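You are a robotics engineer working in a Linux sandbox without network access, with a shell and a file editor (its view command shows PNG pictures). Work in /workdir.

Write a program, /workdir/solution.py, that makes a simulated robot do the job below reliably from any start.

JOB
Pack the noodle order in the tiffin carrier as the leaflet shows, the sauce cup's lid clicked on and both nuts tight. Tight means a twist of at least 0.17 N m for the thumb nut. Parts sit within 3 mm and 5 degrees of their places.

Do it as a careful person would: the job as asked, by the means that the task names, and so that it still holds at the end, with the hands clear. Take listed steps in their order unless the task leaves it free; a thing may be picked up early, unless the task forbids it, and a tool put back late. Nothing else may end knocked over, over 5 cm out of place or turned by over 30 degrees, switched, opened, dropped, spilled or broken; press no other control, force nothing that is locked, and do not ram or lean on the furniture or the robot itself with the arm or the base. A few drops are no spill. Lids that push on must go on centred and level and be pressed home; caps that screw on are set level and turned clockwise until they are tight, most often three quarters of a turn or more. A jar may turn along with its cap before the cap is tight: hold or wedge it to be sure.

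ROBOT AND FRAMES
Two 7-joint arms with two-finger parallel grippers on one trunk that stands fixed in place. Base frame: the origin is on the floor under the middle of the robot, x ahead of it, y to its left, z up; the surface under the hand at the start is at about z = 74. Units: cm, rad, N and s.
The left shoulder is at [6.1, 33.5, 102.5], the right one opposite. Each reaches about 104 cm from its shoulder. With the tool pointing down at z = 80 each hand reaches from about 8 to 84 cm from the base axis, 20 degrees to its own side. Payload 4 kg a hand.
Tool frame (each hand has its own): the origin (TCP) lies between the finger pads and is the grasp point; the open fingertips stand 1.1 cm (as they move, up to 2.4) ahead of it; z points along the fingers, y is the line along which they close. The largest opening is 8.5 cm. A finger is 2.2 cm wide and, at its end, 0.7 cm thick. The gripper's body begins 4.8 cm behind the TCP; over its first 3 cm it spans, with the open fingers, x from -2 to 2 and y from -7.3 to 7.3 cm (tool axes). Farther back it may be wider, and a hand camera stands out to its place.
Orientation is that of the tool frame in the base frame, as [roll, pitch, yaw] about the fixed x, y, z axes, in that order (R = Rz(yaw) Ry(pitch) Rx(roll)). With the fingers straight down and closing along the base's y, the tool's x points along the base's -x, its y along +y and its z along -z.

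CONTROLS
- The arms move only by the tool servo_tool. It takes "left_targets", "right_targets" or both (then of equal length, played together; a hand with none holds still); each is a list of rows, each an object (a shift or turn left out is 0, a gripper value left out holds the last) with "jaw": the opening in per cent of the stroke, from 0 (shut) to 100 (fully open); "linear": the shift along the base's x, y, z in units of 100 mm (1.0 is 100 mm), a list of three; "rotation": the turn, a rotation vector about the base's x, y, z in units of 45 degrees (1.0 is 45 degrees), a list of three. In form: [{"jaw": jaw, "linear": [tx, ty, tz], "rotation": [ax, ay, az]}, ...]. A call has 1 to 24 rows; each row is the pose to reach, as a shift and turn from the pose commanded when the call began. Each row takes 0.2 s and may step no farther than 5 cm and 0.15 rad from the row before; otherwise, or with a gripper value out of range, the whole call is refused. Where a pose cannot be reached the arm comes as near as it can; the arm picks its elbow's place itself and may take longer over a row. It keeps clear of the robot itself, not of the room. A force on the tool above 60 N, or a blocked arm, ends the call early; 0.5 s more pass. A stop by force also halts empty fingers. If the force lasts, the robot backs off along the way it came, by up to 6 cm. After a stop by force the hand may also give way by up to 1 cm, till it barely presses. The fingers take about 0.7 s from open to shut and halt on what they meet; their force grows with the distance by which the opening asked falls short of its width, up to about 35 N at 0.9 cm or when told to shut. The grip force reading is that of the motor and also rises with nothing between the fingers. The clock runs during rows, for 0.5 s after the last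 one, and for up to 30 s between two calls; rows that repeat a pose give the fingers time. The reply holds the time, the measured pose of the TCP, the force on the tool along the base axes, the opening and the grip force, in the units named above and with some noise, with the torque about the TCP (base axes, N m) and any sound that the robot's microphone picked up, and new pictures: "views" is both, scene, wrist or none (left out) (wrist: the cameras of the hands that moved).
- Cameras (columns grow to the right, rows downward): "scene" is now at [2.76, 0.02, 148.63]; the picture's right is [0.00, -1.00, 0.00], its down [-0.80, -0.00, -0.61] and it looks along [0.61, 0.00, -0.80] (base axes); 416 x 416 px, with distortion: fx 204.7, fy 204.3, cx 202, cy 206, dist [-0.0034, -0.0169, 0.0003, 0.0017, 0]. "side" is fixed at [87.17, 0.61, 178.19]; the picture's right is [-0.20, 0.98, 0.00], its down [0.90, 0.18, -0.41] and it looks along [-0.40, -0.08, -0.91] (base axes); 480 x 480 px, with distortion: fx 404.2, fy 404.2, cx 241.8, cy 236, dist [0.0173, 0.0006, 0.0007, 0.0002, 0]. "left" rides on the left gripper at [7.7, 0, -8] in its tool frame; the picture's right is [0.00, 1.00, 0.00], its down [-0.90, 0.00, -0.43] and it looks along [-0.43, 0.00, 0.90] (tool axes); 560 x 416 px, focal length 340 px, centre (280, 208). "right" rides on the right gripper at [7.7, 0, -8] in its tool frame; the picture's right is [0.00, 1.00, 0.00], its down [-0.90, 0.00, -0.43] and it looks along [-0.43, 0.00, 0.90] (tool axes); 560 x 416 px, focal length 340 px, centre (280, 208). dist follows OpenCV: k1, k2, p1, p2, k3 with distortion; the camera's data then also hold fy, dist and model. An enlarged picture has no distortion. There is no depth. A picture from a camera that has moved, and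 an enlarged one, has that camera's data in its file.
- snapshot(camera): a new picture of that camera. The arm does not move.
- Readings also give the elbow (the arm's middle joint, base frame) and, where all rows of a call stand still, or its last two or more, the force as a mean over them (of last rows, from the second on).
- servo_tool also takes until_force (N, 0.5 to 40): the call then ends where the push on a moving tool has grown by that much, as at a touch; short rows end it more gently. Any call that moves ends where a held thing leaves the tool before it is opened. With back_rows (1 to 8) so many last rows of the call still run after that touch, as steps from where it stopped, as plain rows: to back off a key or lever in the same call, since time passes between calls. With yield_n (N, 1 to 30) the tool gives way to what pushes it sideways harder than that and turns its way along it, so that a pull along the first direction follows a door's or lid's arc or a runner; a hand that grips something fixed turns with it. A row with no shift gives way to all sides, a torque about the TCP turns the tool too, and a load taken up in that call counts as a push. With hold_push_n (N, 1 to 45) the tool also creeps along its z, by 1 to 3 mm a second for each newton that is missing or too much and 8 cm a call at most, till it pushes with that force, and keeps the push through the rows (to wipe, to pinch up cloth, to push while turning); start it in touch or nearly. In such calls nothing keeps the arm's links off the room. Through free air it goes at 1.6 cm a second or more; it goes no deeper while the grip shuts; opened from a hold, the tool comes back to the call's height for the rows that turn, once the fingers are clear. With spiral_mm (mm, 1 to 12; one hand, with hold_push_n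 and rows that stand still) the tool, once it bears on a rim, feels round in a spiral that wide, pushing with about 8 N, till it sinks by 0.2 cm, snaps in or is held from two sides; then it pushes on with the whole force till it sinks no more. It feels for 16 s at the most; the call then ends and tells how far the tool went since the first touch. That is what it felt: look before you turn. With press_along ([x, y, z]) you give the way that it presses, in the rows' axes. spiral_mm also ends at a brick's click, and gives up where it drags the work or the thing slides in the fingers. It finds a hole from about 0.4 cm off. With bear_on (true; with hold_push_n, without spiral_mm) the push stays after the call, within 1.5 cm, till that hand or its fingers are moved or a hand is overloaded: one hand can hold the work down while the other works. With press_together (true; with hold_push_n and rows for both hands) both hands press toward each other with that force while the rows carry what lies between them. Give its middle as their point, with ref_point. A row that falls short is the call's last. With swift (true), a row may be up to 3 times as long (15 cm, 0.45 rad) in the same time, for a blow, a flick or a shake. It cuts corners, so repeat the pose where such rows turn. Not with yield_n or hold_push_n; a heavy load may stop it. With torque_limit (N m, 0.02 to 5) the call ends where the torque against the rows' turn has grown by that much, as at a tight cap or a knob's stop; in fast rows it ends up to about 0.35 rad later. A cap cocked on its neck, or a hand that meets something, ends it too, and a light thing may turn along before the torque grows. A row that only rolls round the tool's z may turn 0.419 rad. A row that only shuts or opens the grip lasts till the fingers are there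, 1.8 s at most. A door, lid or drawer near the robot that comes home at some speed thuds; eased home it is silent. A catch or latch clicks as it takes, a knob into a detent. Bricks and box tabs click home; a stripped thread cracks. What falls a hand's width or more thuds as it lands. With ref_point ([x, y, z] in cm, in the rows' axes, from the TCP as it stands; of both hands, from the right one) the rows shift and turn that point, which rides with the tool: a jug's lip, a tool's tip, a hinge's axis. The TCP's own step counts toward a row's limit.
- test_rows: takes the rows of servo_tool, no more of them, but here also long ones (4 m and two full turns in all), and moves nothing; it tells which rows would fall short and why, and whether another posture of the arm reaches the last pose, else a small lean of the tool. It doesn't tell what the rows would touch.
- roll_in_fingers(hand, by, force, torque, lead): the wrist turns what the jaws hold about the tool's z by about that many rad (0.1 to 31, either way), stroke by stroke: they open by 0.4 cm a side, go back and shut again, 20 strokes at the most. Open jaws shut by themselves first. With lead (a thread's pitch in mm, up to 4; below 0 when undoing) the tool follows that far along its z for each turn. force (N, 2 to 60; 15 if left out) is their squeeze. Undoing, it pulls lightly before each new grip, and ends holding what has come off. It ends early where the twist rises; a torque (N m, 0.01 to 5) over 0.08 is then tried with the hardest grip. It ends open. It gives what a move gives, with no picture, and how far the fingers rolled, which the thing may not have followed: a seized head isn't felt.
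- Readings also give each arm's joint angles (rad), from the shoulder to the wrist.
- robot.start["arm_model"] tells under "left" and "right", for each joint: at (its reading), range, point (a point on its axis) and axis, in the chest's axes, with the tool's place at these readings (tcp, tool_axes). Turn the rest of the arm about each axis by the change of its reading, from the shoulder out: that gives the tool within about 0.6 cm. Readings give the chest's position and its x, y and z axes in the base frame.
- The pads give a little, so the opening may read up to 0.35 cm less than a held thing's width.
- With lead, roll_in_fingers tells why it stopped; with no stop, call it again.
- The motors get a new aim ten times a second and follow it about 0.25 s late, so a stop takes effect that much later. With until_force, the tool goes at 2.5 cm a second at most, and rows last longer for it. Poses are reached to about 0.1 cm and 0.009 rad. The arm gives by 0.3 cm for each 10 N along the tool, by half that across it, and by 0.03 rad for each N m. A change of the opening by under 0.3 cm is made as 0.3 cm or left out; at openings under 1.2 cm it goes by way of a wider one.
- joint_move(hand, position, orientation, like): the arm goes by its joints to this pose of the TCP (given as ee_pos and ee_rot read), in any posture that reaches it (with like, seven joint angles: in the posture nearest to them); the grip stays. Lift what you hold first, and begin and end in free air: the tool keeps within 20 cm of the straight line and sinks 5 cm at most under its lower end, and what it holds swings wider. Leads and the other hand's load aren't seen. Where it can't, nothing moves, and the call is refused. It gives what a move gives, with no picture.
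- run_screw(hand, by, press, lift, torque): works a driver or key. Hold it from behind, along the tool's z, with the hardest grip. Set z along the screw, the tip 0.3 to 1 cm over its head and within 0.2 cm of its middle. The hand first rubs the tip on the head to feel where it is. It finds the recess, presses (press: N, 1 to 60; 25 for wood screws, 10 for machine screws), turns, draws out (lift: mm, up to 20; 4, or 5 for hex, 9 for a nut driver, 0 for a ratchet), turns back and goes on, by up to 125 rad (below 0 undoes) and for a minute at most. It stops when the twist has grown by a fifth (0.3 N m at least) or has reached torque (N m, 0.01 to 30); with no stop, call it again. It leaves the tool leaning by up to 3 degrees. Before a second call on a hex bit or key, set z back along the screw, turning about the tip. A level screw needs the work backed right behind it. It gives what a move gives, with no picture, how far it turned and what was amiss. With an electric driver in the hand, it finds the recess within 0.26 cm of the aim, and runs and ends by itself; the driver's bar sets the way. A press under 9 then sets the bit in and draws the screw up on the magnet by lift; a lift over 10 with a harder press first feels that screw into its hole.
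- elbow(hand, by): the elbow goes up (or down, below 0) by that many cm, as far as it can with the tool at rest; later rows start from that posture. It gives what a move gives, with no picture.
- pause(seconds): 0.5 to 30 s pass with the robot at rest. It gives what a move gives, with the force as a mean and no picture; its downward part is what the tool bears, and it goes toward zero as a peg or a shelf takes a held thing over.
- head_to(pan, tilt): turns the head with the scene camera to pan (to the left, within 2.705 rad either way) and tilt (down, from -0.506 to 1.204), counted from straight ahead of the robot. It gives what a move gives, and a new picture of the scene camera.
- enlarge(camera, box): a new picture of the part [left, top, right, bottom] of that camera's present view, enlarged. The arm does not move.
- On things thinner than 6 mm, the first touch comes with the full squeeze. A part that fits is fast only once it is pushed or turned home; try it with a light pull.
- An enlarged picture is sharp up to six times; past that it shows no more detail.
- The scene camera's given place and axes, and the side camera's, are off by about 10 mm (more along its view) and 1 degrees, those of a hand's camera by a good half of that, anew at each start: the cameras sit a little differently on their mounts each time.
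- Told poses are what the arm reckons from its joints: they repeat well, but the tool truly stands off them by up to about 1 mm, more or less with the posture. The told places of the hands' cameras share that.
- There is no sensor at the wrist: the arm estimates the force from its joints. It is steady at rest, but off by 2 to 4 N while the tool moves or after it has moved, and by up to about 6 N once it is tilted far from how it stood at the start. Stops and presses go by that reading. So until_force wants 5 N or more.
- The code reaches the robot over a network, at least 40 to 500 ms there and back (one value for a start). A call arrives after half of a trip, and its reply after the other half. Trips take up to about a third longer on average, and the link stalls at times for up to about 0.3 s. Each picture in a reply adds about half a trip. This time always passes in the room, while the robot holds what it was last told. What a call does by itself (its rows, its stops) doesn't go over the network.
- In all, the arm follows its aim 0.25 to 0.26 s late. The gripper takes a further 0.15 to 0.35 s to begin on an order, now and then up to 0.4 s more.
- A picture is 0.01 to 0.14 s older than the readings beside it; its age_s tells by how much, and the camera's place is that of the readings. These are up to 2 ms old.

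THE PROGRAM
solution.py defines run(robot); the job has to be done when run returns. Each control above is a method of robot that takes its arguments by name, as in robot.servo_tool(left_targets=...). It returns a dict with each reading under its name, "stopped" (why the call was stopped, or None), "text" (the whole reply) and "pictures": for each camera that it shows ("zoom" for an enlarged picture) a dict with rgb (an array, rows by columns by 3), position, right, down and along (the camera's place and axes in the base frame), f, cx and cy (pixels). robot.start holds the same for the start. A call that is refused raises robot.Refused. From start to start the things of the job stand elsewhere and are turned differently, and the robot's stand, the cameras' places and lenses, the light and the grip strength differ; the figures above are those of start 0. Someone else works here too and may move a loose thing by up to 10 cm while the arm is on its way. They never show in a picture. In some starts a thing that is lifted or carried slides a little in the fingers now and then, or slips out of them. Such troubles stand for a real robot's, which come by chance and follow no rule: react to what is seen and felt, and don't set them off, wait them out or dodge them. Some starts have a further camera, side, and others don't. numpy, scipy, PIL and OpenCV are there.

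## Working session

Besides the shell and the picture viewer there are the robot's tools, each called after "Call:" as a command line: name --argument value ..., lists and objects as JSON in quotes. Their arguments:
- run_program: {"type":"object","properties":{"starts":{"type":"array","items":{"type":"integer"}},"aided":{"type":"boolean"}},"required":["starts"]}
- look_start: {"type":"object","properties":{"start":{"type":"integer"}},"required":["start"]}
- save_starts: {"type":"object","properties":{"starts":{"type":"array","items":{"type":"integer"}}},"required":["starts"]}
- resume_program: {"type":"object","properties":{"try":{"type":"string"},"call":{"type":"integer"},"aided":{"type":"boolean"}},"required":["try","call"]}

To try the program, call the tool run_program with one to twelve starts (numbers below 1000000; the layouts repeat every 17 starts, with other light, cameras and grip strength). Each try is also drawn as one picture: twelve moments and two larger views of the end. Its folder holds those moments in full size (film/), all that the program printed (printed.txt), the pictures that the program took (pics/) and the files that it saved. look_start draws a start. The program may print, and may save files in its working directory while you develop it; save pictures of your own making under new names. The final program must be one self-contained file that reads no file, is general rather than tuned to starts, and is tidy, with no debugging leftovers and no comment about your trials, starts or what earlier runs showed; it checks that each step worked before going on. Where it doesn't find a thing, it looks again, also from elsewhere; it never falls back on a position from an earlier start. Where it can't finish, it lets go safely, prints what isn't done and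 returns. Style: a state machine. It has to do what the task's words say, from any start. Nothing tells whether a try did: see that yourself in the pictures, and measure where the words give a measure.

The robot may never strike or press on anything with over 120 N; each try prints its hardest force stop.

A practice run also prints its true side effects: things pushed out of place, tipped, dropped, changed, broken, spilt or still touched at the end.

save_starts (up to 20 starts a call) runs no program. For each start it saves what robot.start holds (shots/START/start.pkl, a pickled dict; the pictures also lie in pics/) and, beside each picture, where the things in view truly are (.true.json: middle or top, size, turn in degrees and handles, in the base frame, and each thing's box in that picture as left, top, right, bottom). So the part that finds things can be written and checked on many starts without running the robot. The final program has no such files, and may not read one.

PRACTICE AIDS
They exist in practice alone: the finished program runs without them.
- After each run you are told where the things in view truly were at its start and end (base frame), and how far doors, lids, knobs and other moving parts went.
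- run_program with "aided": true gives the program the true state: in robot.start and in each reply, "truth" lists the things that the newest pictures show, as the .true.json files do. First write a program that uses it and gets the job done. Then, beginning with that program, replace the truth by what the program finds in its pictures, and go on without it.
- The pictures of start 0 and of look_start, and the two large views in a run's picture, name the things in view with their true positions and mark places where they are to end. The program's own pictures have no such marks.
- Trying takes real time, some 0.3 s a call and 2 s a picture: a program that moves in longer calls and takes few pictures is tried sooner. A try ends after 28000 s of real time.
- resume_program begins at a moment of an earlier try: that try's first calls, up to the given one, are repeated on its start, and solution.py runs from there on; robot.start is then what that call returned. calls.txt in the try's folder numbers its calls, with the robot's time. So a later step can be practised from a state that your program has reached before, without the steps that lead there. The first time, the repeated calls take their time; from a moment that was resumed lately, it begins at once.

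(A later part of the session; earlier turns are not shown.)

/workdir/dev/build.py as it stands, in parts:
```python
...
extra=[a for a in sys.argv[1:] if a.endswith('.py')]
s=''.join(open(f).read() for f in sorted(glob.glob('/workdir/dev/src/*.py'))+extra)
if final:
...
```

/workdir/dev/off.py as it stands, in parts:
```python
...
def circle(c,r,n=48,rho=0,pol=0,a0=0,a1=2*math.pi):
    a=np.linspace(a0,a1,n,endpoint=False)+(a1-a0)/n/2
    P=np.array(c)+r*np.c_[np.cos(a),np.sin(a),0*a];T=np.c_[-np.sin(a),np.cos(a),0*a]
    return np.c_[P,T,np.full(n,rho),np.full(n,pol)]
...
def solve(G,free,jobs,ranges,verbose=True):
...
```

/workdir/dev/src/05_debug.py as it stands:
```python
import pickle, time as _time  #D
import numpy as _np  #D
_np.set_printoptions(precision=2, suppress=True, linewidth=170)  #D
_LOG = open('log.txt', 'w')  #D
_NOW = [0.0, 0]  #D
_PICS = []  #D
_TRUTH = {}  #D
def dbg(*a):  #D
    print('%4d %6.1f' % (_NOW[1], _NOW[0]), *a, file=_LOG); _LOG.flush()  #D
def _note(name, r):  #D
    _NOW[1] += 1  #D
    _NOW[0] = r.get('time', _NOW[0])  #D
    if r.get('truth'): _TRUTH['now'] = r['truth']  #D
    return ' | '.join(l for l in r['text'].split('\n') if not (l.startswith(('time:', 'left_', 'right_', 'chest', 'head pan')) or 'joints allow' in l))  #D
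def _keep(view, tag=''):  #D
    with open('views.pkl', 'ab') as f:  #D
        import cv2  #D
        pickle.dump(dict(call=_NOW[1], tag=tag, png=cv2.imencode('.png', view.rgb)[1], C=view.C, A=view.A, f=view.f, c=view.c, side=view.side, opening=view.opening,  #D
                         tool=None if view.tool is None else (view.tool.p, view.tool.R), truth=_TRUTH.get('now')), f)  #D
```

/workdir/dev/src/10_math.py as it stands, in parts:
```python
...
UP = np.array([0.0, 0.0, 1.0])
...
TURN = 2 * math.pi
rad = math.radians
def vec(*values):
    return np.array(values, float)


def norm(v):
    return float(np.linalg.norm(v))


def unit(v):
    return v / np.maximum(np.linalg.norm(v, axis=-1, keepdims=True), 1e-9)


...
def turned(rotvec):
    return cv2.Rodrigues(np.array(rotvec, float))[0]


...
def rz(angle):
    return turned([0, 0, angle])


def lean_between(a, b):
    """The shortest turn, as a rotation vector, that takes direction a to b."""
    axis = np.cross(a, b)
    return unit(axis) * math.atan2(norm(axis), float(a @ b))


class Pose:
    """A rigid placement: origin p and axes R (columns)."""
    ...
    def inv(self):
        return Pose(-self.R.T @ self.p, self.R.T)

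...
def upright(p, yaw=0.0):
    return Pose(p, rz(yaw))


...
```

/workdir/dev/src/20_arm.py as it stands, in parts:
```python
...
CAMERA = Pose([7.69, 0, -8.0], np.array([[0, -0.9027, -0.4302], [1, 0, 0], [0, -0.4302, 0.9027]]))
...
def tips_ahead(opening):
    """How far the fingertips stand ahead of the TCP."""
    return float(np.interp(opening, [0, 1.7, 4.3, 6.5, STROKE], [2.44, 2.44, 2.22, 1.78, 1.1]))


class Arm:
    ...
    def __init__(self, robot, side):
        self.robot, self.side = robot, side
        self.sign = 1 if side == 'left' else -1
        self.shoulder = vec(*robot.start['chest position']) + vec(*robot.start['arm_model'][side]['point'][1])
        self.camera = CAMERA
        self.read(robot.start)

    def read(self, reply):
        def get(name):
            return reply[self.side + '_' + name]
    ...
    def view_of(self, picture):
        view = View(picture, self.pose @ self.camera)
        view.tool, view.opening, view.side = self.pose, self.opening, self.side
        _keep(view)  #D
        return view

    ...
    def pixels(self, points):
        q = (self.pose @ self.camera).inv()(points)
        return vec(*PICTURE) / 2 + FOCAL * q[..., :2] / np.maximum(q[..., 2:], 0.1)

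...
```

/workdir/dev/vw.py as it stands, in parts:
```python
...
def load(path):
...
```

View /workdir/pics/g_a.png

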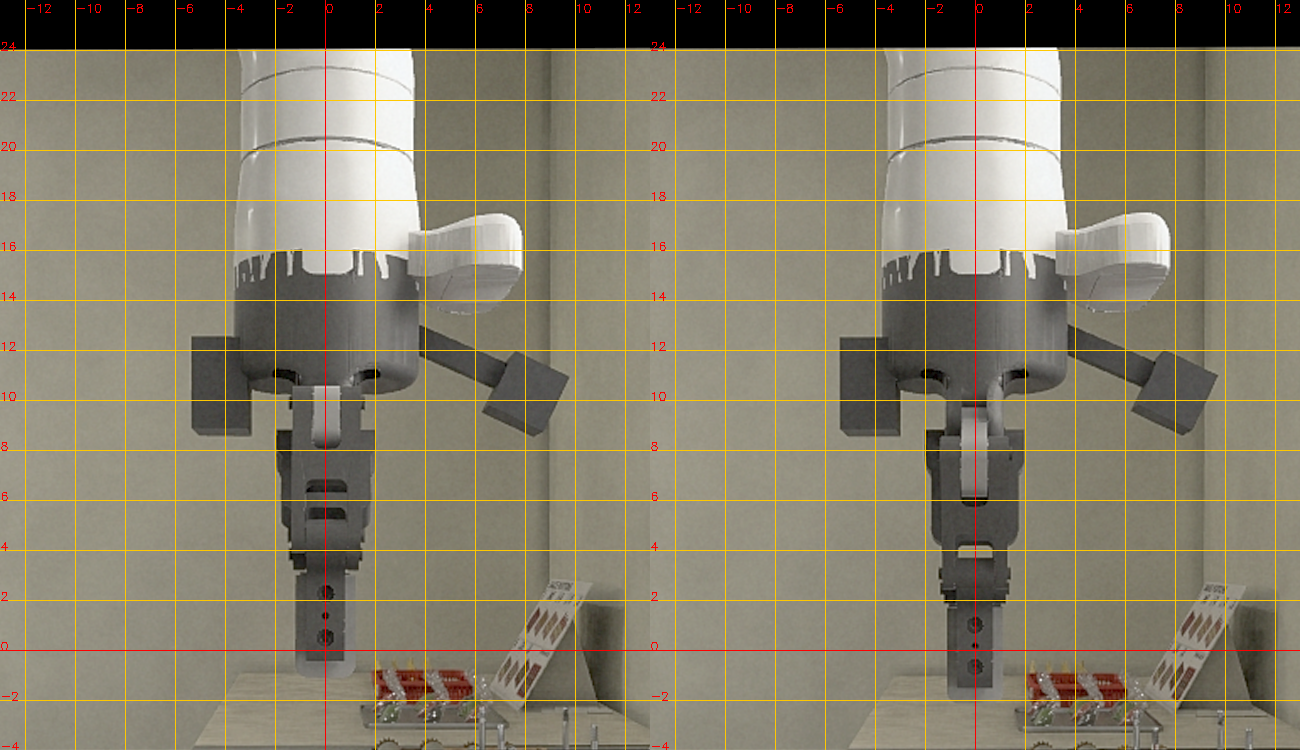

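View /workdir/pics/g_b.png

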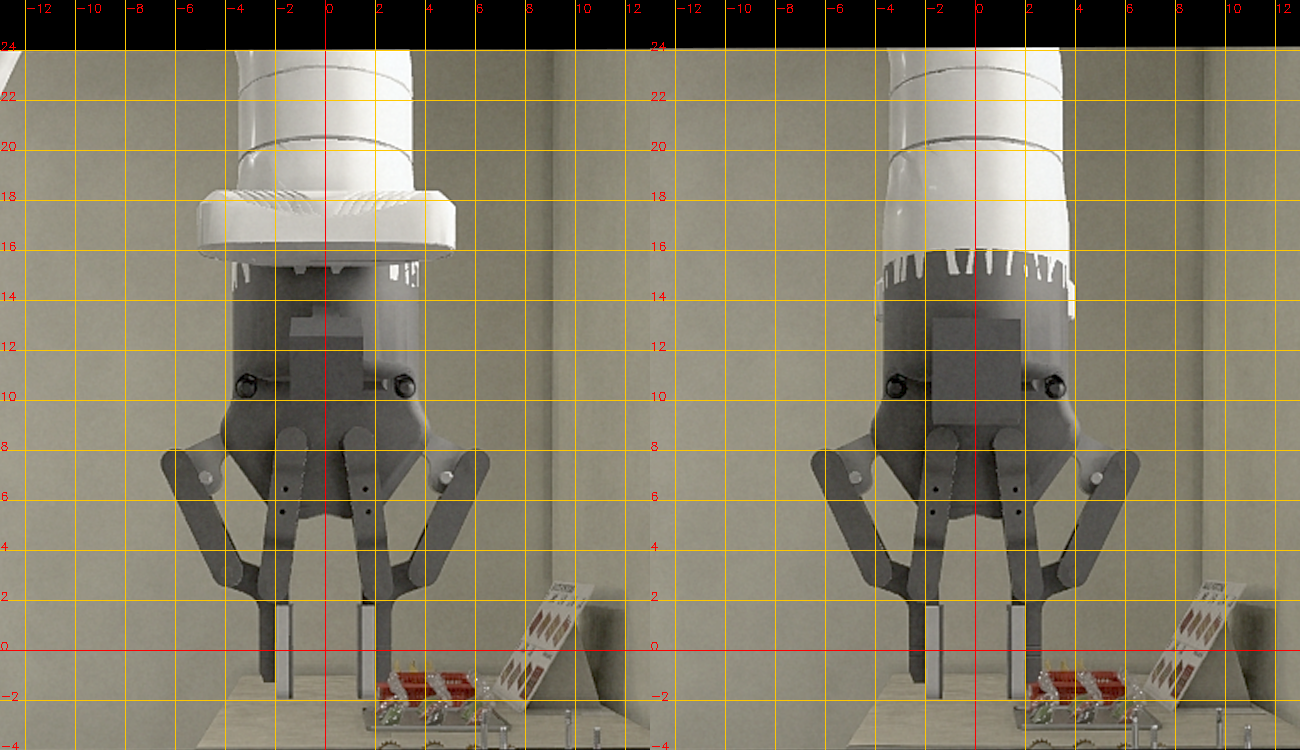

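```bash
cd /workdir
python3 - <<'EOF'
import json
for t in json.load(open('shots/0/pics/000_scene.true.json')): print(t)
EOF
cat runs/010_start1/printed.txt | tail -5; head -c 1500 runs/010_start1/calls.txt; cat dev/g5.py | head -80
```

```text
time_s
things
1 3.2 s servo_tool
2 4.9 s servo_tool
3 5.0 s enlarge
4 8.2 s servo_tool
5 8.2 s enlarge
6 11.8 s servo_tool
7 11.9 s enlarge
8 13.5 s servo_tool
9 13.6 s enlarge
10 17.9 s servo_tool
11 18.0 s enlarge
12 20.8 s servo_tool
13 20.9 s enlarge
14 22.5 s servo_tool
15 23.4 s servo_tool
16 24.4 s servo_tool
17 25.3 s servo_tool
18 26.3 s servo_tool
19 26.4 s snapshot
20 26.4 s enlarge
21 26.6 s enlarge
22 29.2 s servo_tool
23 29.2 s enlarge
24 32.0 s servo_tool
25 33.6 s servo_tool
26 36.8 s servo_tool
27 38.7 s elbow
28 42.2 s servo_tool
29 45.6 s servo_tool
30 45.6 s enlarge
31 48.9 s servo_tool
32 48.9 s enlarge
33 52.5 s servo_tool
34 52.6 s enlarge
35 54.2 s servo_tool
36 54.2 s enlarge
37 58.6 s servo_tool
38 58.7 s enlarge
39 61.5 s servo_tool
40 61.6 s enlarge
41 63.4 s servo_tool
42 64.3 s servo_tool
43 65.3 s servo_tool
44 66.2 s servo_tool
45 67.2 s servo_tool
46 67.2 s snapshot
47 67.3 s enlarge
48 67.5 s enlarge
49 70.0 s servo_tool
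50 70.1 s enlarge
51 72.9 s servo_tool
52 74.6 s servo_tool
53 77.0 s servo_tool
54 81.1 s servo_tool
55 81.2 s enlarge
56 83.1 s servo_tool
57 83.1 s enlarge
58 84.9 s servo_tool
59 85.0 s enlarge
60 86.8 s servo_tool
61 86.9 s enlarge
62 91.1 s servo_tool
63 91.1 s enlarge
64 94.7 s servo_tool
65 98.3 s servo_tool
66 98.3 s enlarge
import off
from off import *
exec(open('g2.py').read().split("vs=[v for")[0].replace("G.pkl","G2.pkl"))
src=open('g2.py').read()
import re
for name in('handle','frame','lid','cup'):
    exec(re.search(r'def %s\(G,v\):\n(    .*\n)+'%name,src).group(0))
a=math.asin(.4302);An=np.array([[0,1,0],[-math.cos(a),0,-math.sin(a)],[-math.sin(a),0,math.cos(a)]]);t0=np.array([7.69,0,-8.0])
G0=dict(G)
orig=[(v.C0.copy(),v.A0.copy()) for v in V]
for mode in('cam','eepos','ee'):
    for v,(C,A) in zip(V,orig):
        v.C0,v.A0=C,A
        if mode=='ee': v.A0=An@v.tool[1].T
        if mode!='cam': v.C0=v.tool[0]+v.A0.T@An@t0
    G=dict(G0);print(mode)
    J=[(v,tin) for v in V[14:30] if v.zoom]+[(v,handle) for v in V[30:36] if v.zoom]+[(v,frame) for v in V[36:44]]
    G.update(holeX=6.8,hholeX=6.8,rodX=6.8,barX=8,earX=7.9,rimR=5.28,lugX=8.08,baseR=5.58)
    fr=['l%d'%i for i in range(6)]+['tx','ty','ta','hx','hy','ha','fx','fy','fa']
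    solve(G,fr,J,[8,5,3],False)
    fr+=['rimZ','earZ','barZ','baseZ','lugZ','rimR','baseR','earX']
    solve(G,fr,J,[3,2]);show(fr)
    JL=[(v,f) for v in V[54:70] if v.zoom for f in (lid,cup)]
    fl=['r%d'%i for i in range(6)]+['lx','ly','lidR','lidZ','cx','cy','cupR','cupZ']
    solve(G,fl,JL,[6,4],False);solve(G,fl,JL,[3,2]);show(fl)
    pickle.dump(G,open('G_%s.pkl'%mode,'wb'))
```

```bash
cd /workdir && ls pics | head -50; cat dev/g3.py; cat dev/mont.py
```

```text
c0.png
c1.png
c10.png
c11.png
c12.png
c13.png
c14.png
c15.png
c16.png
c2.png
c3.png
c4.png
c5.png
c6.png
c7.png
c8.png
c9.png
g_a.png
g_b.png
m.png
m2.png
s0.png
s1.png
s10.png
s11.png
s12.png
s13.png
s14.png
s15.png
s16.png
s2.png
s3.png
s4.png
s5.png
s6.png
s7.png
s8.png
s9.png
from off import *
V=load('../runs/008_start0/log.pkl')
G=pickle.load(open('G_ee.pkl','rb'))
def show(keys): print({k:round(float(G[k]),4) for k in keys})
t0=np.array([7.69,0,-8.0]);a=math.asin(.4302);An=np.array([[0,1,0],[-math.cos(a),0,-math.sin(a)],[-math.sin(a),0,math.cos(a)]])
def toolpose(v):
    R=v.A0.T@An;return R,v.C0-R@t0
G.update(px=1.1,pa=.13,pb=.63,tilt0=0,tilt1=0,tilt2=0,top0=-2.5,top1=-1.5,top2=-1.27,o0=0,o1=0,o2=0,plen=3.65)
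def fing(G,v):
    k=0 if v.opening>8 else 1 if v.opening>3 else 2
    h=v.opening/2+G['o%d'%k];top=G['top%d'%k];tip=top+3.6;x=G['px'];E=[];tl=G['tilt%d'%k]
    for s in(1,-1):
        E+=[seg([x,s*(h+G['pa']+tl),top+.1],[x,s*(h+G['pa']-tl),tip-.5],24,0,s),seg([x,s*(h+G['pb']+tl),top+.1],[x,s*(h+G['pb']-tl*.3),tip-1.2],16,0,-s),
            seg([x,s*(h+.2),top],[x,s*(h+.55),top],6)]
    R,t=toolpose(v);return np.vstack(E),R,t
JL=[(v,fing) for v in V[5:14]];JR=[(v,fing) for v in V[45:54]]
cl=['l%d'%i for i in range(6)];cr=['r%d'%i for i in range(6)]
G0=dict(G)

solve(G,cl[:1]+cr[:1],JL+JR,[10,6,3],False)
geo=['pa','pb','top0','top1','top2','tilt0','tilt1','tilt2','o1','o2']
solve(G,cl[:3]+cr[:3],JL+JR,[6,4,3],False);show(cl+cr)
solve(G,cl[:3]+cr[:3]+['pb','top1','top2'],JL+JR,[4,3,2]);show(cl+cr+geo)
solve(G,cl[:3]+cr[:3]+['pb','top1','top2','tilt0','tilt1','tilt2','o1','o2'],JL+JR,[3,2]);show(cl+cr+geo)
solve(G,cl+cr,JL+JR,[3,2,1.5]);show(cl+cr+geo)
print({k:round(float(G[k]-G0[k]),4) for k in cl+cr})
draw(G,JL+JR,'../pics/m.png',3)
import sys,cv2,numpy as np
# mont.py out cols scale rot files...
out,cols,scale,rot=sys.argv[1],int(sys.argv[2]),float(sys.argv[3]),int(sys.argv[4])
ims=[]
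for f in sys.argv[5:]:
    i=cv2.imread(f)
    if rot: i=i[::-1,::-1].copy()
    i=cv2.resize(i,None,fx=scale,fy=scale,interpolation=cv2.INTER_AREA if scale<1 else cv2.INTER_CUBIC)
    cv2.putText(i,f.split('/')[-1][:-4],(3,14),0,0.45,(0,255,255),1)
    ims.append(i)
h=max(i.shape[0] for i in ims);w=max(i.shape[1] for i in ims)
rows=(len(ims)+cols-1)//cols
M=np.zeros((rows*h,cols*w,3),np.uint8)
for k,i in enumerate(ims):
    M[k//cols*h:k//cols*h+i.shape[0],k%cols*w:k%cols*w+i.shape[1]]=i
cv2.imwrite(out,M)
```

```bash
cd /workdir && python3 - <<'EOF'
import json
for t in json.load(open('shots/0/pics/000_scene.true.json'))['things']: print(t)
EOF
python3 dev/mont.py pics/m.png 3 1 0 runs/010_start1/pics/{023_left,024_zoom,025_zoom,027_zoom,003_zoom,011_zoom}.png; cat dev/g2.py | head -60
```

```text
{'name': 'tiffin frame', 'centre': [63.9, -1.0, 83.6], 'size': [16.2, 11.2, 19.3], 'yaw': -5.0, 'tilt': 0, 'foot_top_z': [74.0, 93.3], 'box': [194, 153, 218, 210]}
{'name': 'green tin', 'centre': [43.7, 23.7, 76.6], 'size': [15.8, 10.8, 5.2], 'yaw': 50.0, 'tilt': 0, 'foot_top_z': [74.0, 79.2], 'box': [129, 216, 160, 246]}
{'name': 'yellow tin', 'centre': [64.1, -21.3, 76.6], 'size': [15.8, 10.8, 5.2], 'yaw': -123.0, 'tilt': 0, 'foot_top_z': [74.0, 79.2], 'box': [235, 179, 269, 204]}
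{'name': 'red tin', 'centre': [64.7, 21.4, 76.6], 'size': [15.8, 10.8, 5.2], 'yaw': -98.0, 'tilt': 0, 'foot_top_z': [74.0, 79.2], 'box': [139, 178, 174, 203]}
{'name': 'meatball skewer', 'centre': [48.7, -4.6, 76.0], 'size': [9.2, 2.6, 2.6], 'yaw': -5.0, 'tilt': 14, 'foot_top_z': [73.6, 78.4], 'box': [212, 213, 218, 229]}
{'name': 'noodle nest', 'centre': [41.9, -14.6, 75.9], 'size': [5.3, 5.2, 2.9], 'yaw': 68.0, 'tilt': 14, 'foot_top_z': [73.7, 78.1], 'box': [235, 229, 248, 242]}
{'name': 'chilli sauce cup', 'centre': [48.4, -38.0, 75.4], 'size': [4.9, 4.9, 2.8], 'yaw': -62.0, 'tilt': 0, 'foot_top_z': [74.0, 76.8], 'box': [289, 215, 303, 228]}
{'name': 'tiffin lid', 'centre': [46.7, -26.6, 75.2], 'size': [10.8, 10.8, 2.4], 'yaw': 168.0, 'tilt': 0, 'foot_top_z': [74.0, 76.4], 'box': [255, 215, 282, 238]}
{'name': 'carrying handle', 'centre': [56.7, 38.2, 77.5], 'size': [16.0, 2.4, 7.0], 'yaw': -167.0, 'tilt': 0, 'foot_top_z': [74.0, 81.0], 'box': [112, 193, 122, 221]}
{'name': 'cup lid', 'centre': [68.6, -40.5, 74.5], 'size': [5.5, 5.5, 1.0], 'yaw': -67.0, 'tilt': 0, 'foot_top_z': [74.0, 75.0], 'box': [282, 182, 296, 192]}
{'name': 'thumb nut', 'centre': [40.1, -41.5, 74.7], 'size': [2.4, 2.3, 1.4], 'yaw': 150.0, 'tilt': 0, 'foot_top_z': [74.0, 75.4], 'box': [306, 237, 314, 244]}
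{'name': 'thumb nut', 'centre': [50.9, -45.3, 74.7], 'size': [2.4, 2.3, 1.4], 'yaw': -58.0, 'tilt': 0, 'foot_top_z': [74.0, 75.4], 'box': [307, 214, 314, 220]}
{'name': 'serving board', 'centre': [44.0, -3.0, 74.4], 'size': [20.0, 8.5, 0.8], 'yaw': -90.0, 'tilt': 0, 'foot_top_z': [74.0, 74.8], 'box': [187, 223, 237, 243]}
{'name': 'handle board', 'centre': [28.7, -69.3, 81.3], 'size': [19.8, 1.2, 11.0], 'yaw': -90.0, 'tilt': 0, 'foot_top_z': [75.8, 86.8], 'box': [420, 251, 438, 267]}
from off import *
V=load('../runs/008_start0/log.pkl')
G=pickle.load(open('G.pkl','rb'))
def show(keys): print({k:round(float(G[k]),4) for k in keys})
def tin(G,v):
    E=[circle([0,0,G['rimZ']],G['rimR'],90,-G['rho'],-1),circle([0,0,G['rimZ']],G['rimR'],60,G['rho'],0)]
    for s in (1,-1):
        z=G['earZ'];X=s*G['earX'];w=G['earW']
        E+=[circle([s*G['holeX'],0,z],G['holeR'],16),seg([X,-w,z],[X,w,z]),seg([s*6,w,z],[X,w,z]),seg([s*6,-w,z],[X,-w,z])]
    return np.vstack(E),rz(G['ta']),np.array([G['tx'],G['ty'],74])
vs=[v for v in V[14:30] if v.zoom]
cam=['l%d'%i for i in range(6)]
fr=cam+['tx','ty','ta','earZ','holeX','earX','earW','holeR','rimR','rho','rimZ']
J=[(v,tin) for v in vs]
solve(G,cam+['tx','ty'],J,[20,10,6,3])
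solve(G,fr,J,[4,3,2,1.5,1.5]);show(fr)
G2=dict(G);solve(G2,fr+['l6'],J,[2,1.5,1.5]);print({k:round(float(G2[k]),4) for k in fr+['l6']})
# handle
G.update(hx=56.7,hy=38.2,ha=math.radians(-167),barZ=2.3,barX=8,barW=1.2,hholeX=6.8,hholeR=.38,gripZ=6.2,gripR=.8,gripX=2.3)
def handle(G,v):
    z=G['barZ'];X=G['barX'];w=G['barW'];E=[]
    for s in (1,-1):
        E+=[circle([s*G['hholeX'],0,z],G['hholeR'],16),seg([s*X,-w,z],[s*X,w,z]),seg([s*4,w,z],[s*X,w,z]),seg([s*4,-w,z],[s*X,-w,z]),seg([-2,0,G['gripZ']],[2,0,G['gripZ']],10,s*G['gripR'])]
    return np.vstack(E),rz(G['ha']),np.array([G['hx'],G['hy'],74])
JH=[(v,handle) for v in V[30:36] if v.zoom]
fh=['hx','hy','ha','barZ','barX','barW','hholeX','hholeR','gripZ','gripR']
solve(G,['hx','hy','ha','barZ','gripZ'],JH,[14,10,6,3]);solve(G,fh,JH,[4,3,2,1.5]);show(fh)
G.update(fx=63.9,fy=-1,fa=math.radians(-5),baseR=5.6,baseZ=.8,lugZ=.6,lugX=8.1,lugW=1.3,rodX=6.8,rodR=.3)
def frame(G,v):
    E=[circle([0,0,G['baseZ']],G['baseR'],70)];z=G['lugZ'];w=G['lugW']
    for s in (1,-1):
        X=s*G['lugX']
        E+=[seg([X,-w,z],[X,w,z]),seg([s*5.7,w,z],[X,w,z]),seg([s*5.7,-w,z],[X,-w,z])]
        for k in (1,-1): E+=[seg([s*G['rodX'],0,1.5],[s*G['rodX'],0,17.5],24,k*G['rodR'])]
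    return np.vstack(E),rz(G['fa']),np.array([G['fx'],G['fy'],74])
JF=[(v,frame) for v in V[36:44]]
ff=['fx','fy','fa','baseR','baseZ','lugZ','lugX','lugW','rodX','rodR']
solve(G,['fx','fy','fa'],JF,[8,6,3]);solve(G,ff,JF,[4,3,2,1.5]);show(ff)
draw(G,JH+JF+J[-1:],'../pics/m.png')
G.update(lx=46.7,ly=-26.6,lidR=5.4,lidZ=.5,knobR=.9,knobZ=2.3,cx=48.4,cy=-38,cupR=2.45,cupZ=2.8,nx=50.9,ny=-45.3)
def lid(G,v):
    return np.vstack([circle([0,0,G['lidZ']],G['lidR'],70,0,-1)]),np.eye(3),np.array([G['lx'],G['ly'],74])
def cup(G,v):
    return np.vstack([circle([0,0,G['cupZ']],G['cupR'],40,0,-1)]),np.eye(3),np.array([G['cx'],G['cy'],74])
JL=[(v,f) for v in V[54:70] if v.zoom for f in (lid,cup)]
camr=['r%d'%i for i in range(6)]
solve(G,camr+['lx','ly'],JL[::2],[30,20,12,6,3]);solve(G,['cx','cy'],JL[1::2],[8,4])
fl=camr+['lx','ly','lidR','lidZ','cx','cy','cupR','cupZ']
solve(G,fl,JL,[4,3,2,1.5]);show(fl)
draw(G,JL,'../pics/m2.png',4)
pickle.dump(G,open('G2.pkl','wb'))
```

View /workdir/pics/m.png

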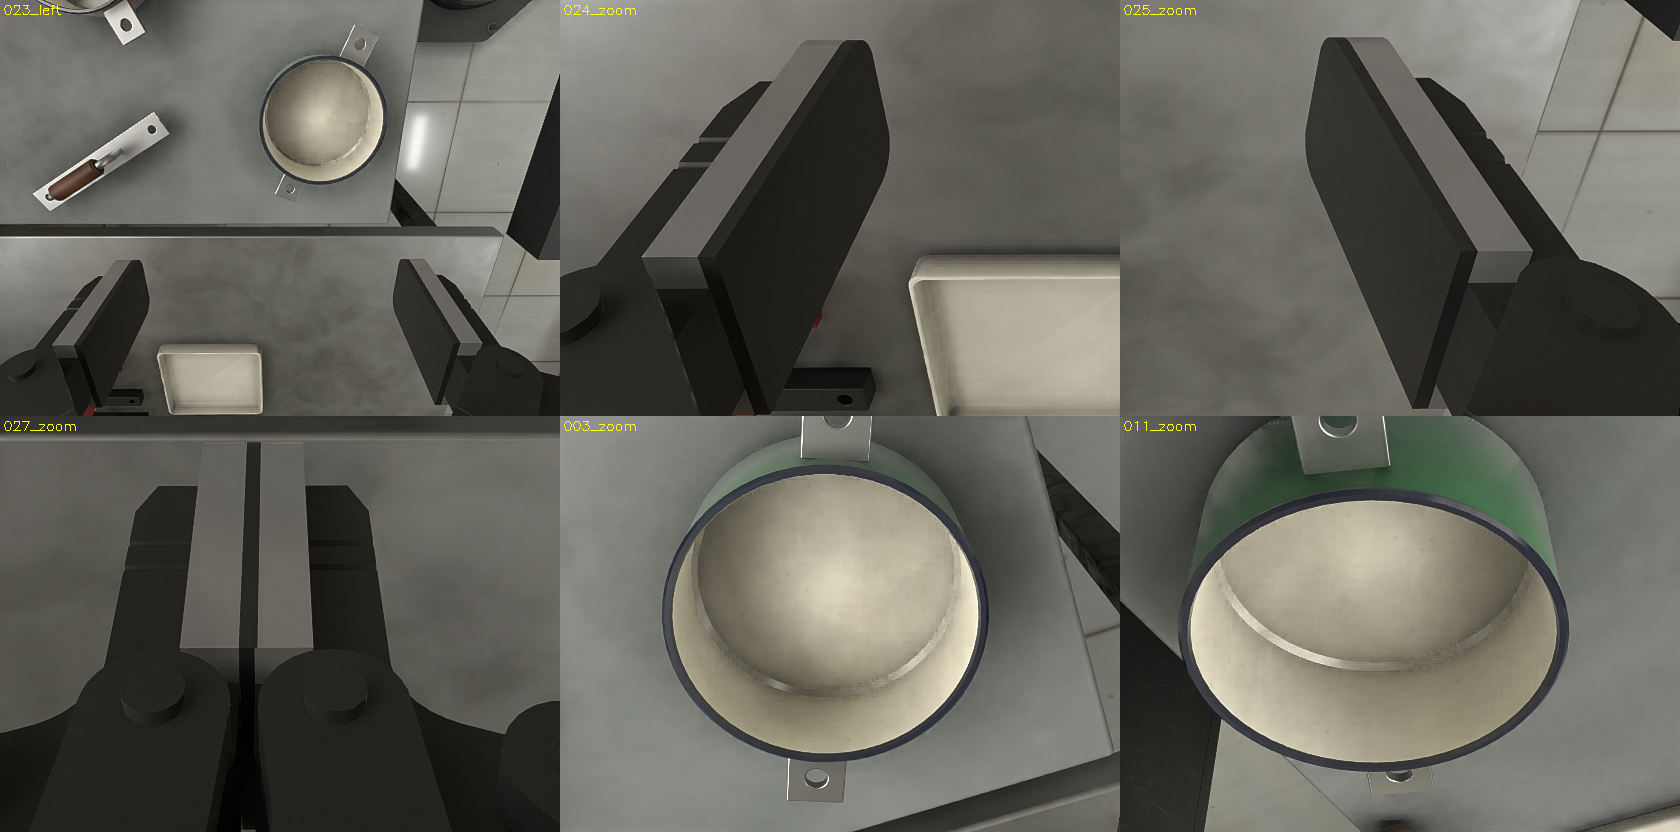

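```bash
cd /workdir && cat > dev/src/30_view.py <<'EOF'


# ---------------------------------------------------------------- pictures and outlines
#
# An outline is an array with one row for each sample of an edge: its point, its tangent and
# its polarity (1: brighter on the outer side, -1: darker there, 0: either).

def ring(centre, radius, count, polarity=0):
    angle = (np.arange(count) + 0.5) * TURN / count
    cos, sin, zero = np.cos(angle), np.sin(angle), np.zeros(count)
    return np.c_[np.array(centre) + radius * np.c_[cos, sin, zero], -sin, cos, zero, zero + polarity]


def line(a, b, count, polarity=0):
    a, b = vec(*a), vec(*b)
    share = (np.arange(count)[:, None] + 0.5) / count
    return np.c_[a + share * (b - a), np.tile(unit(b - a), (count, 1)), np.full(count, polarity)]


def flank(edges, radius, eye):
    """One side of a tube round these edges, as it is seen from the eye."""
    edges = edges.copy()
    edges[:, :3] += radius * unit(np.cross(edges[:, :3] - eye, edges[:, 3:6]))
    return edges


def ball(centre, radius, count, eye, polarity=0):
    edges = ring((0, 0, 0), radius, count, polarity)
    facing = turned(lean_between(UP, unit(eye - centre)))
    return np.c_[edges[:, :3] @ facing.T + centre, edges[:, 3:6] @ facing.T, edges[:, 6]]


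def hidden_by_box(points, eye, low, high):
    ray = points - eye
    ray = np.where(abs(ray) < 1e-6, 1e-6, ray)
    a, b = (vec(*low) - eye) / ray, (vec(*high) - eye) / ray
    enter, leave = np.minimum(a, b).max(-1), np.maximum(a, b).min(-1)
    return (enter < leave) & (enter < 1) & (leave > 0)


def hidden_by_drum(points, eye, radius, top):
    """Which points an upright drum at the origin hides from an eye above it."""
    ray = eye - points
    rise = np.clip((top - points[:, 2]) / np.maximum(ray[:, 2], 1e-6), 0, 1)
    nearest = -(points[:, :2] * ray[:, :2]).sum(1) / np.maximum((ray[:, :2] ** 2).sum(1), 1e-9)
    passing = points[:, :2] + np.clip(nearest, 0, rise)[:, None] * ray[:, :2]
    return (points[:, 2] < top) & (np.linalg.norm(passing, axis=1) < radius)


def hidden_by_gripper(points, opening):
    """Which points, in tool axes, the fingers hide from the hand's camera."""
    half, tip = opening / 2, tips_ahead(opening)
    hidden = np.zeros(points.shape[:-1], bool)
    for side in (1, -1):
        for depth, inner, outer, back, front in ((1.2, -0.1, 1.45, tip - 4.0, tip + 0.1), (1.6, -0.1, 3.4, -9, tip - 3.6)):
            ends = sorted((side * (half + inner), side * (half + outer)))
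            hidden |= hidden_by_box(points, CAMERA.p, (-depth, ends[0], back), (depth, ends[1], front))
    return hidden


class View:
    """A picture of a hand's camera, with the pose and the opening of that hand."""

    def __init__(self, picture, tool, mount, opening):
        self.rgb = np.ascontiguousarray(picture['rgb'])
        self.f, self.centre = picture['f'], vec(picture['cx'], picture['cy']) - 0.5
        self.tool, self.mount, self.opening = tool, mount, opening
        self.log = cv2.GaussianBlur(np.log(self.rgb.astype(np.float32) + 25), (0, 0), 0.7)

    @property
    def camera(self):
        return self.tool @ self.mount

    def project(self, points):
        q = self.camera.inv()(points)
        return self.centre + self.f * q[..., :2] / np.maximum(q[..., 2:], 0.1)

    def framed(self, points):
        pixels = self.project(points)
        return ((pixels > 3) & (pixels < vec(*self.rgb.shape[1::-1]) - 4)).all(-1)

    def shows(self, points):
        return self.framed(points) & ~hidden_by_gripper(self.tool.inv()(points), self.opening)

    def sample(self, image, pixels):
        pixels = pixels.astype(np.float32)
        return cv2.remap(image, pixels[..., 0], pixels[..., 1], cv2.INTER_LINEAR, borderMode=cv2.BORDER_REPLICATE)

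    def contrast(self, pixels, normals, polarity, offsets):
        """The strength of an edge at these offsets, half a pixel apart, along each normal."""
        steps = np.r_[offsets[0] - 0.5, offsets, offsets[-1] + 0.5]
        centres = pixels[:, None] + steps[:, None] * normals[:, None]
        along = 1.5 * np.c_[-normals[:, 1], normals[:, 0]][:, None]
        profile = sum(self.sample(self.log, centres + k * along) for k in (-1, 0, 1)) / 3
        slope = profile[:, 2:] - profile[:, :-2]
        return np.where(polarity[:, None] * slope.sum(2) < 0, 0, np.linalg.norm(slope, axis=2))


class Trace:
    """An outline laid over a view."""

    def __init__(self, outline, pose, view, own=False):
        camera = view.camera
        edges = outline(pose.inv()(camera.p))
        points = pose(edges[:, :3])
        seen = view.framed(points) if own else view.shows(points)
        self.view, self.points, self.polarity = view, points[seen], edges[seen, 6]
        self.share = seen.mean()
        self.pixels = view.project(self.points)
        outward = np.cross(self.points - camera.p, edges[seen, 3:6] @ pose.R.T) @ camera.R
        self.normals = unit(outward[:, :2])
        self.scale = view.f / camera.inv()(self.points)[:, 2]          # pixels to the cm
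        self.gain = self.scale[:, None] * (outward / np.linalg.norm(outward[:, :2], axis=1, keepdims=True)) @ camera.R.T

    def match(self, reach):
        """The offset (pixels) and the strength of the likeliest edge within reach (cm) of each sample."""
        span = reach * float(np.median(self.scale)) + 1.5
        offsets = np.arange(-math.ceil(span), math.ceil(span) + 0.1, 0.5)
        strength = self.view.contrast(self.pixels, self.normals, self.polarity, offsets)
        middle = strength[:, 1:-1]
        peaks = np.where((middle >= strength[:, :-2]) & (middle > strength[:, 2:]), middle, 0)
        best = (np.sqrt(peaks) * np.exp(-(offsets[1:-1] / span) ** 2)).argmax(1)
        before, top, after = (strength[np.arange(len(best)), best + k] for k in range(3))
        shift = 0.25 * (before - after) / np.minimum(before - 2 * top + after, -1e-6)
        return offsets[best + 1] + np.clip(shift, -0.5, 0.5), peaks[np.arange(len(best)), best], span


def fit(jobs, pose, slack, reaches, pivot=None, axes=np.eye(3), own=False):
    """Moves a thing until its outlines lie on the edges in the views.

    jobs holds pairs of an outline and a view. slack tells how far the thing may be off along and
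    about the axes (cm, rad). Returns the pose and the share of the outline that an edge bears out.
    """
    pivot = pose.p if pivot is None else pivot
    slack = np.maximum(vec(*slack), 1e-7)
    total, support = np.zeros(6), 0.0
    for reach in reaches:
        rows, misses, trust, spans, close = [], [], [], [], []
        for outline, view in jobs:
            trace = Trace(outline, pose, view, own)
            if len(trace.points) < 4:
                continue
            offset, strength, span = trace.match(reach)
            rows.append(np.c_[trace.gain @ axes, np.cross(trace.points - pivot, trace.gain) @ axes])
            misses.append(offset)
            trust.append(np.clip((strength - 0.012) / 0.05, 0, 1))
            spans.append(np.full(len(offset), max(0.6, span / 5)))
            close.append((abs(offset) < 0.8 + 0.02 * trace.scale) & (strength > 0.03))
        if not rows:
            return pose, 0.0
        rows, misses, trust, spans = (np.concatenate(x) for x in (rows, misses, trust, spans))
        support = float(np.concatenate(close).mean())
        step = np.zeros(6)
        for softness in (3, 2, 1, 1, 1):
            weight = trust / (1 + ((misses - rows @ step) / (softness * spans)) ** 2) ** 2 / (2 * spans) ** 2
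            step = np.linalg.solve(rows.T @ (rows * weight[:, None]) + np.diag(slack ** -2),
                                   rows.T @ (weight * misses) - total / slack ** 2)
        total += step
        turn = turned(axes @ step[3:])
        pose = Pose(pivot + turn @ (pose.p - pivot) + axes @ step[:3], turn @ pose.R)
        pivot = pivot + axes @ step[:3]
    return pose, support


def evidence(outline, poses, view, own=False):
    """How well the outline of the first pose, carried to each of the poses, lies on edges."""
    trace = Trace(outline, poses[0], view, own)
    if len(trace.points) < 4:
        return np.zeros(len(poses))
    local = poses[0].inv()(trace.points)
    pixels = view.project(np.array([pose(local) for pose in poses]))
    slope = view.sample(view.log, pixels + 1.2 * trace.normals) - view.sample(view.log, pixels - 1.2 * trace.normals)
    strength = np.where(trace.polarity * slope.sum(2) < 0, 0, np.linalg.norm(slope, axis=2))
    return np.sqrt(np.minimum(strength, 0.4)).mean(1)
EOF
python3 - <<'EOF'
import re
p='/workdir/dev/src/20_arm.py'
s=open(p).read()
s=s.replace("""        view = View(picture, self.pose @ self.camera)
        view.tool, view.opening, view.side = self.pose, self.opening, self.side
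        _keep(view)  #D
""","""        view = View(picture, self.pose, self.mount, self.opening)
        _keep(view, self.side)  #D
""").replace("self.camera = CAMERA","self.mount = CAMERA").replace("(self.pose @ self.camera)","(self.pose @ self.mount)")
open(p,'w').write(s)
p='/workdir/dev/src/05_debug.py'
s=open(p).read()
a=s.index('def _keep')
s=s[:a]+'''_TAG = ['']  #D
def _keep(view, side):  #D
    with open('views.pkl', 'ab') as f:  #D
        import cv2  #D
        pickle.dump(dict(call=_NOW[1], tag=_TAG[0], png=cv2.imencode('.png', view.rgb)[1], f=view.f, c=view.centre, side=side, opening=view.opening,  #D
                         tool=(view.tool.p, view.tool.R), mount=(view.mount.p, view.mount.R), truth=_TRUTH.get('now')), f)  #D
'''
open(p,'w').write(s)
EOF
cat > dev/lab.py <<'EOF'
# offline access to the sources: from lab import *
import glob,pickle,os,sys
_src=''.join(open(f).read() for f in sorted(glob.glob('/workdir/dev/src/*.py')) if '05_debug' not in f)
QUIET=[False]
def dbg(*a):
    if not QUIET[0]: print(*a)
_TAG=['']
open('/tmp/all_src.py','w').write(_src)
exec(compile(_src,'/tmp/all_src.py','exec'))
np.set_printoptions(precision=3,suppress=True,linewidth=170)
def load(run):
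    path=glob.glob('/workdir/runs/%s*/views.pkl'%run)[0] if not os.path.exists(run) else run
    out=[]
    with open(path,'rb') as f:
        while True:
            try: d=pickle.load(f)
            except EOFError: break
            v=View(dict(rgb=cv2.imdecode(d['png'],1),f=d['f'],cx=d['c'][0]+.5,cy=d['c'][1]+.5),Pose(*d['tool']),Pose(*d['mount']) if 'mount' in d else CAMERA,d['opening'])
            v.call,v.tag,v.side,v.truth=d['call'],d['tag'],d['side'],d['truth'];out.append(v)
    return out
def overlay(view,items,sc=1,own=False,gamma=1):
    im=cv2.resize(view.rgb[...,::-1].copy(),None,fx=sc,fy=sc,interpolation=cv2.INTER_CUBIC)
    if gamma!=1: im=(255*(im/255.)**gamma).astype('uint8')
    for outline,pose in items:
        t=Trace(outline,pose,view,own)
        for p,pol in zip(t.pixels,t.polarity):
            cv2.circle(im,tuple((((p+.5)*sc-.5)*16).astype(int)),14,{0:(255,0,255),1:(0,255,0),-1:(255,255,0)}[int(pol)],-1,cv2.LINE_AA,4)
    cv2.putText(im,'%s %s'%(getattr(view,'call',''),getattr(view,'tag','')),(3,14),0,.45,(0,255,255),1)
    return im
def sheet(ims,cols=3,out='/workdir/pics/m.png',sc=1):
    ims=list(ims);h=max(i.shape[0] for i in ims);w=max(i.shape[1] for i in ims)
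    M=np.zeros((-(-len(ims)//cols)*h,cols*w,3),np.uint8)
    for k,i in enumerate(ims): M[k//cols*h:k//cols*h+i.shape[0],k%cols*w:k%cols*w+i.shape[1]]=i
    cv2.imwrite(out,cv2.resize(M,None,fx=sc,fy=sc,interpolation=cv2.INTER_AREA))
EOF
cat > dev/c1.py <<'EOF'
from lab import *
from scipy.optimize import least_squares
def tin_o(eye):
    E=[flank(ring((0,0,5.07),5.28,90,-1),-.147,eye)]
    for s in(1,-1):
        z=4.18;X=s*7.9;w=1.1
        e=np.vstack([ring((s*6.8,0,z),.425,16),line((X,-w,z),(X,w,z),8),line((s*6,w,z),(X,w,z),8),line((s*6,-w,z),(X,-w,z),8)])
        E.append(e[~hidden_by_drum(e[:,:3],eye,5.5,5.3)])
    return np.vstack(E)
def lid_o(eye): return ring((0,0,.8),5.43,90,-1)
def multi(vs,outline,pose):
    # joint hand-eye + object
    x=np.zeros(9)
    def unpack(x): return Pose(CAMERA.p+x[:3],turned(x[3:6])@CAMERA.R),Pose(pose.p+[x[6],x[7],0],rz(x[8])@pose.R)
    for reach in (1.2,1,.8,.5,.3,.15,.08,.04,.04):
        m,o=unpack(x);M=[]
        for v in vs:
            v.mount=m;t=Trace(outline,o,v);off,st,span=t.match(reach)
            M.append((o.inv()(t.points),t.pixels+off[:,None]*t.normals,t.normals,np.clip(st/.08,0,1)))
        def res(x):
            m,o=unpack(x);r=[]
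            for v,(P,q,n,w) in zip(vs,M):
                v.mount=m;r.append(((v.project(o(P))-q)*n).sum(1)*w)
            return np.concatenate(r+[x*.01])
        r=least_squares(res,x,loss='cauchy',f_scale=max(.5,span/5),max_nfev=10);x=r.x
    return x,np.median(abs(r.fun)),unpack(x)
if __name__=='__main__':
    out={}
    for run in ('010_start1/','010_start10'):
        V=load('/workdir/runs/%s/views.pkl'%run.strip('/'))
        import json
        T={t['name']:t for t in json.load(open('/workdir/shots/%s/pics/000_scene.true.json'%run.strip('/').split('start')[1]))['things']}
        for vs,name,o in((V[:6],'green tin',tin_o),(V[10:16],'tiffin lid',lid_o)):
            t=T[name];x,med,(m,ob)=multi(vs,o,upright([*t['centre'][:2],74],rad(t['yaw'])))
            print(run,name,x[:3],x[3:6]*1000,x[6:],med);out[run.strip('/'),vs[0].side]=(m.p,m.R)
    pickle.dump(out,open('/workdir/dev/mounts.pkl','wb'))
EOF
cd dev && python3 c1.py
```

```text
010_start1/ green tin [-0.437  0.205 -0.392] [-7.241 -3.01  -2.807] [-0.011  0.018 -0.006] 0.3883155901625317
010_start1/ tiffin lid [ 0.159  0.062 -0.889] [  7.787  17.107 -11.676] [ 0.024 -0.085 -0.114] 0.4307127409632108
010_start10 green tin [ 0.063 -0.484 -0.221] [-20.619  -3.932  -8.367] [-0.006 -0.03   0.004] 0.4124492232816387
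010_start10 tiffin lid [ 0.554 -0.472 -0.906] [  3.14   11.902 -20.863] [-0.026  0.013 -0.168] 0.33989166445033475
```

```bash
cd /workdir/dev && cat > c2.py <<'EOF'
from lab import *
M=pickle.load(open('mounts.pkl','rb'))
ims=[]
for run in ('010_start1','010_start10'):
    V=load('/workdir/runs/%s/views.pkl'%run)
    for k in(7,17):
        for v,y0 in zip(V[k:k+3],(-4.7,4.7,0)):
            v.mount=Pose(*M[run,v.side]);s=70
            Y,Z=np.meshgrid(y0+np.arange(-1.5*s,1.5*s)/s,np.arange(3*s,-4.2*s,-1)/s)
            P=np.stack([Y*0+1.1,Y,Z],-1)
            im=v.sample(v.rgb,v.project(v.tool(P)))[...,::-1]
            im=(255*(im/255.)**.55).astype('uint8').copy()
            for z in range(-4,3):
                cv2.line(im,(0,int((3-z)*s)),(12,int((3-z)*s)),(0,0,255));cv2.putText(im,str(z),(14,int((3-z)*s)),0,.4,(0,0,255))
            ims.append(im)
sheet(ims,6)
EOF
python3 c2.py
```

```text
(no output)
```

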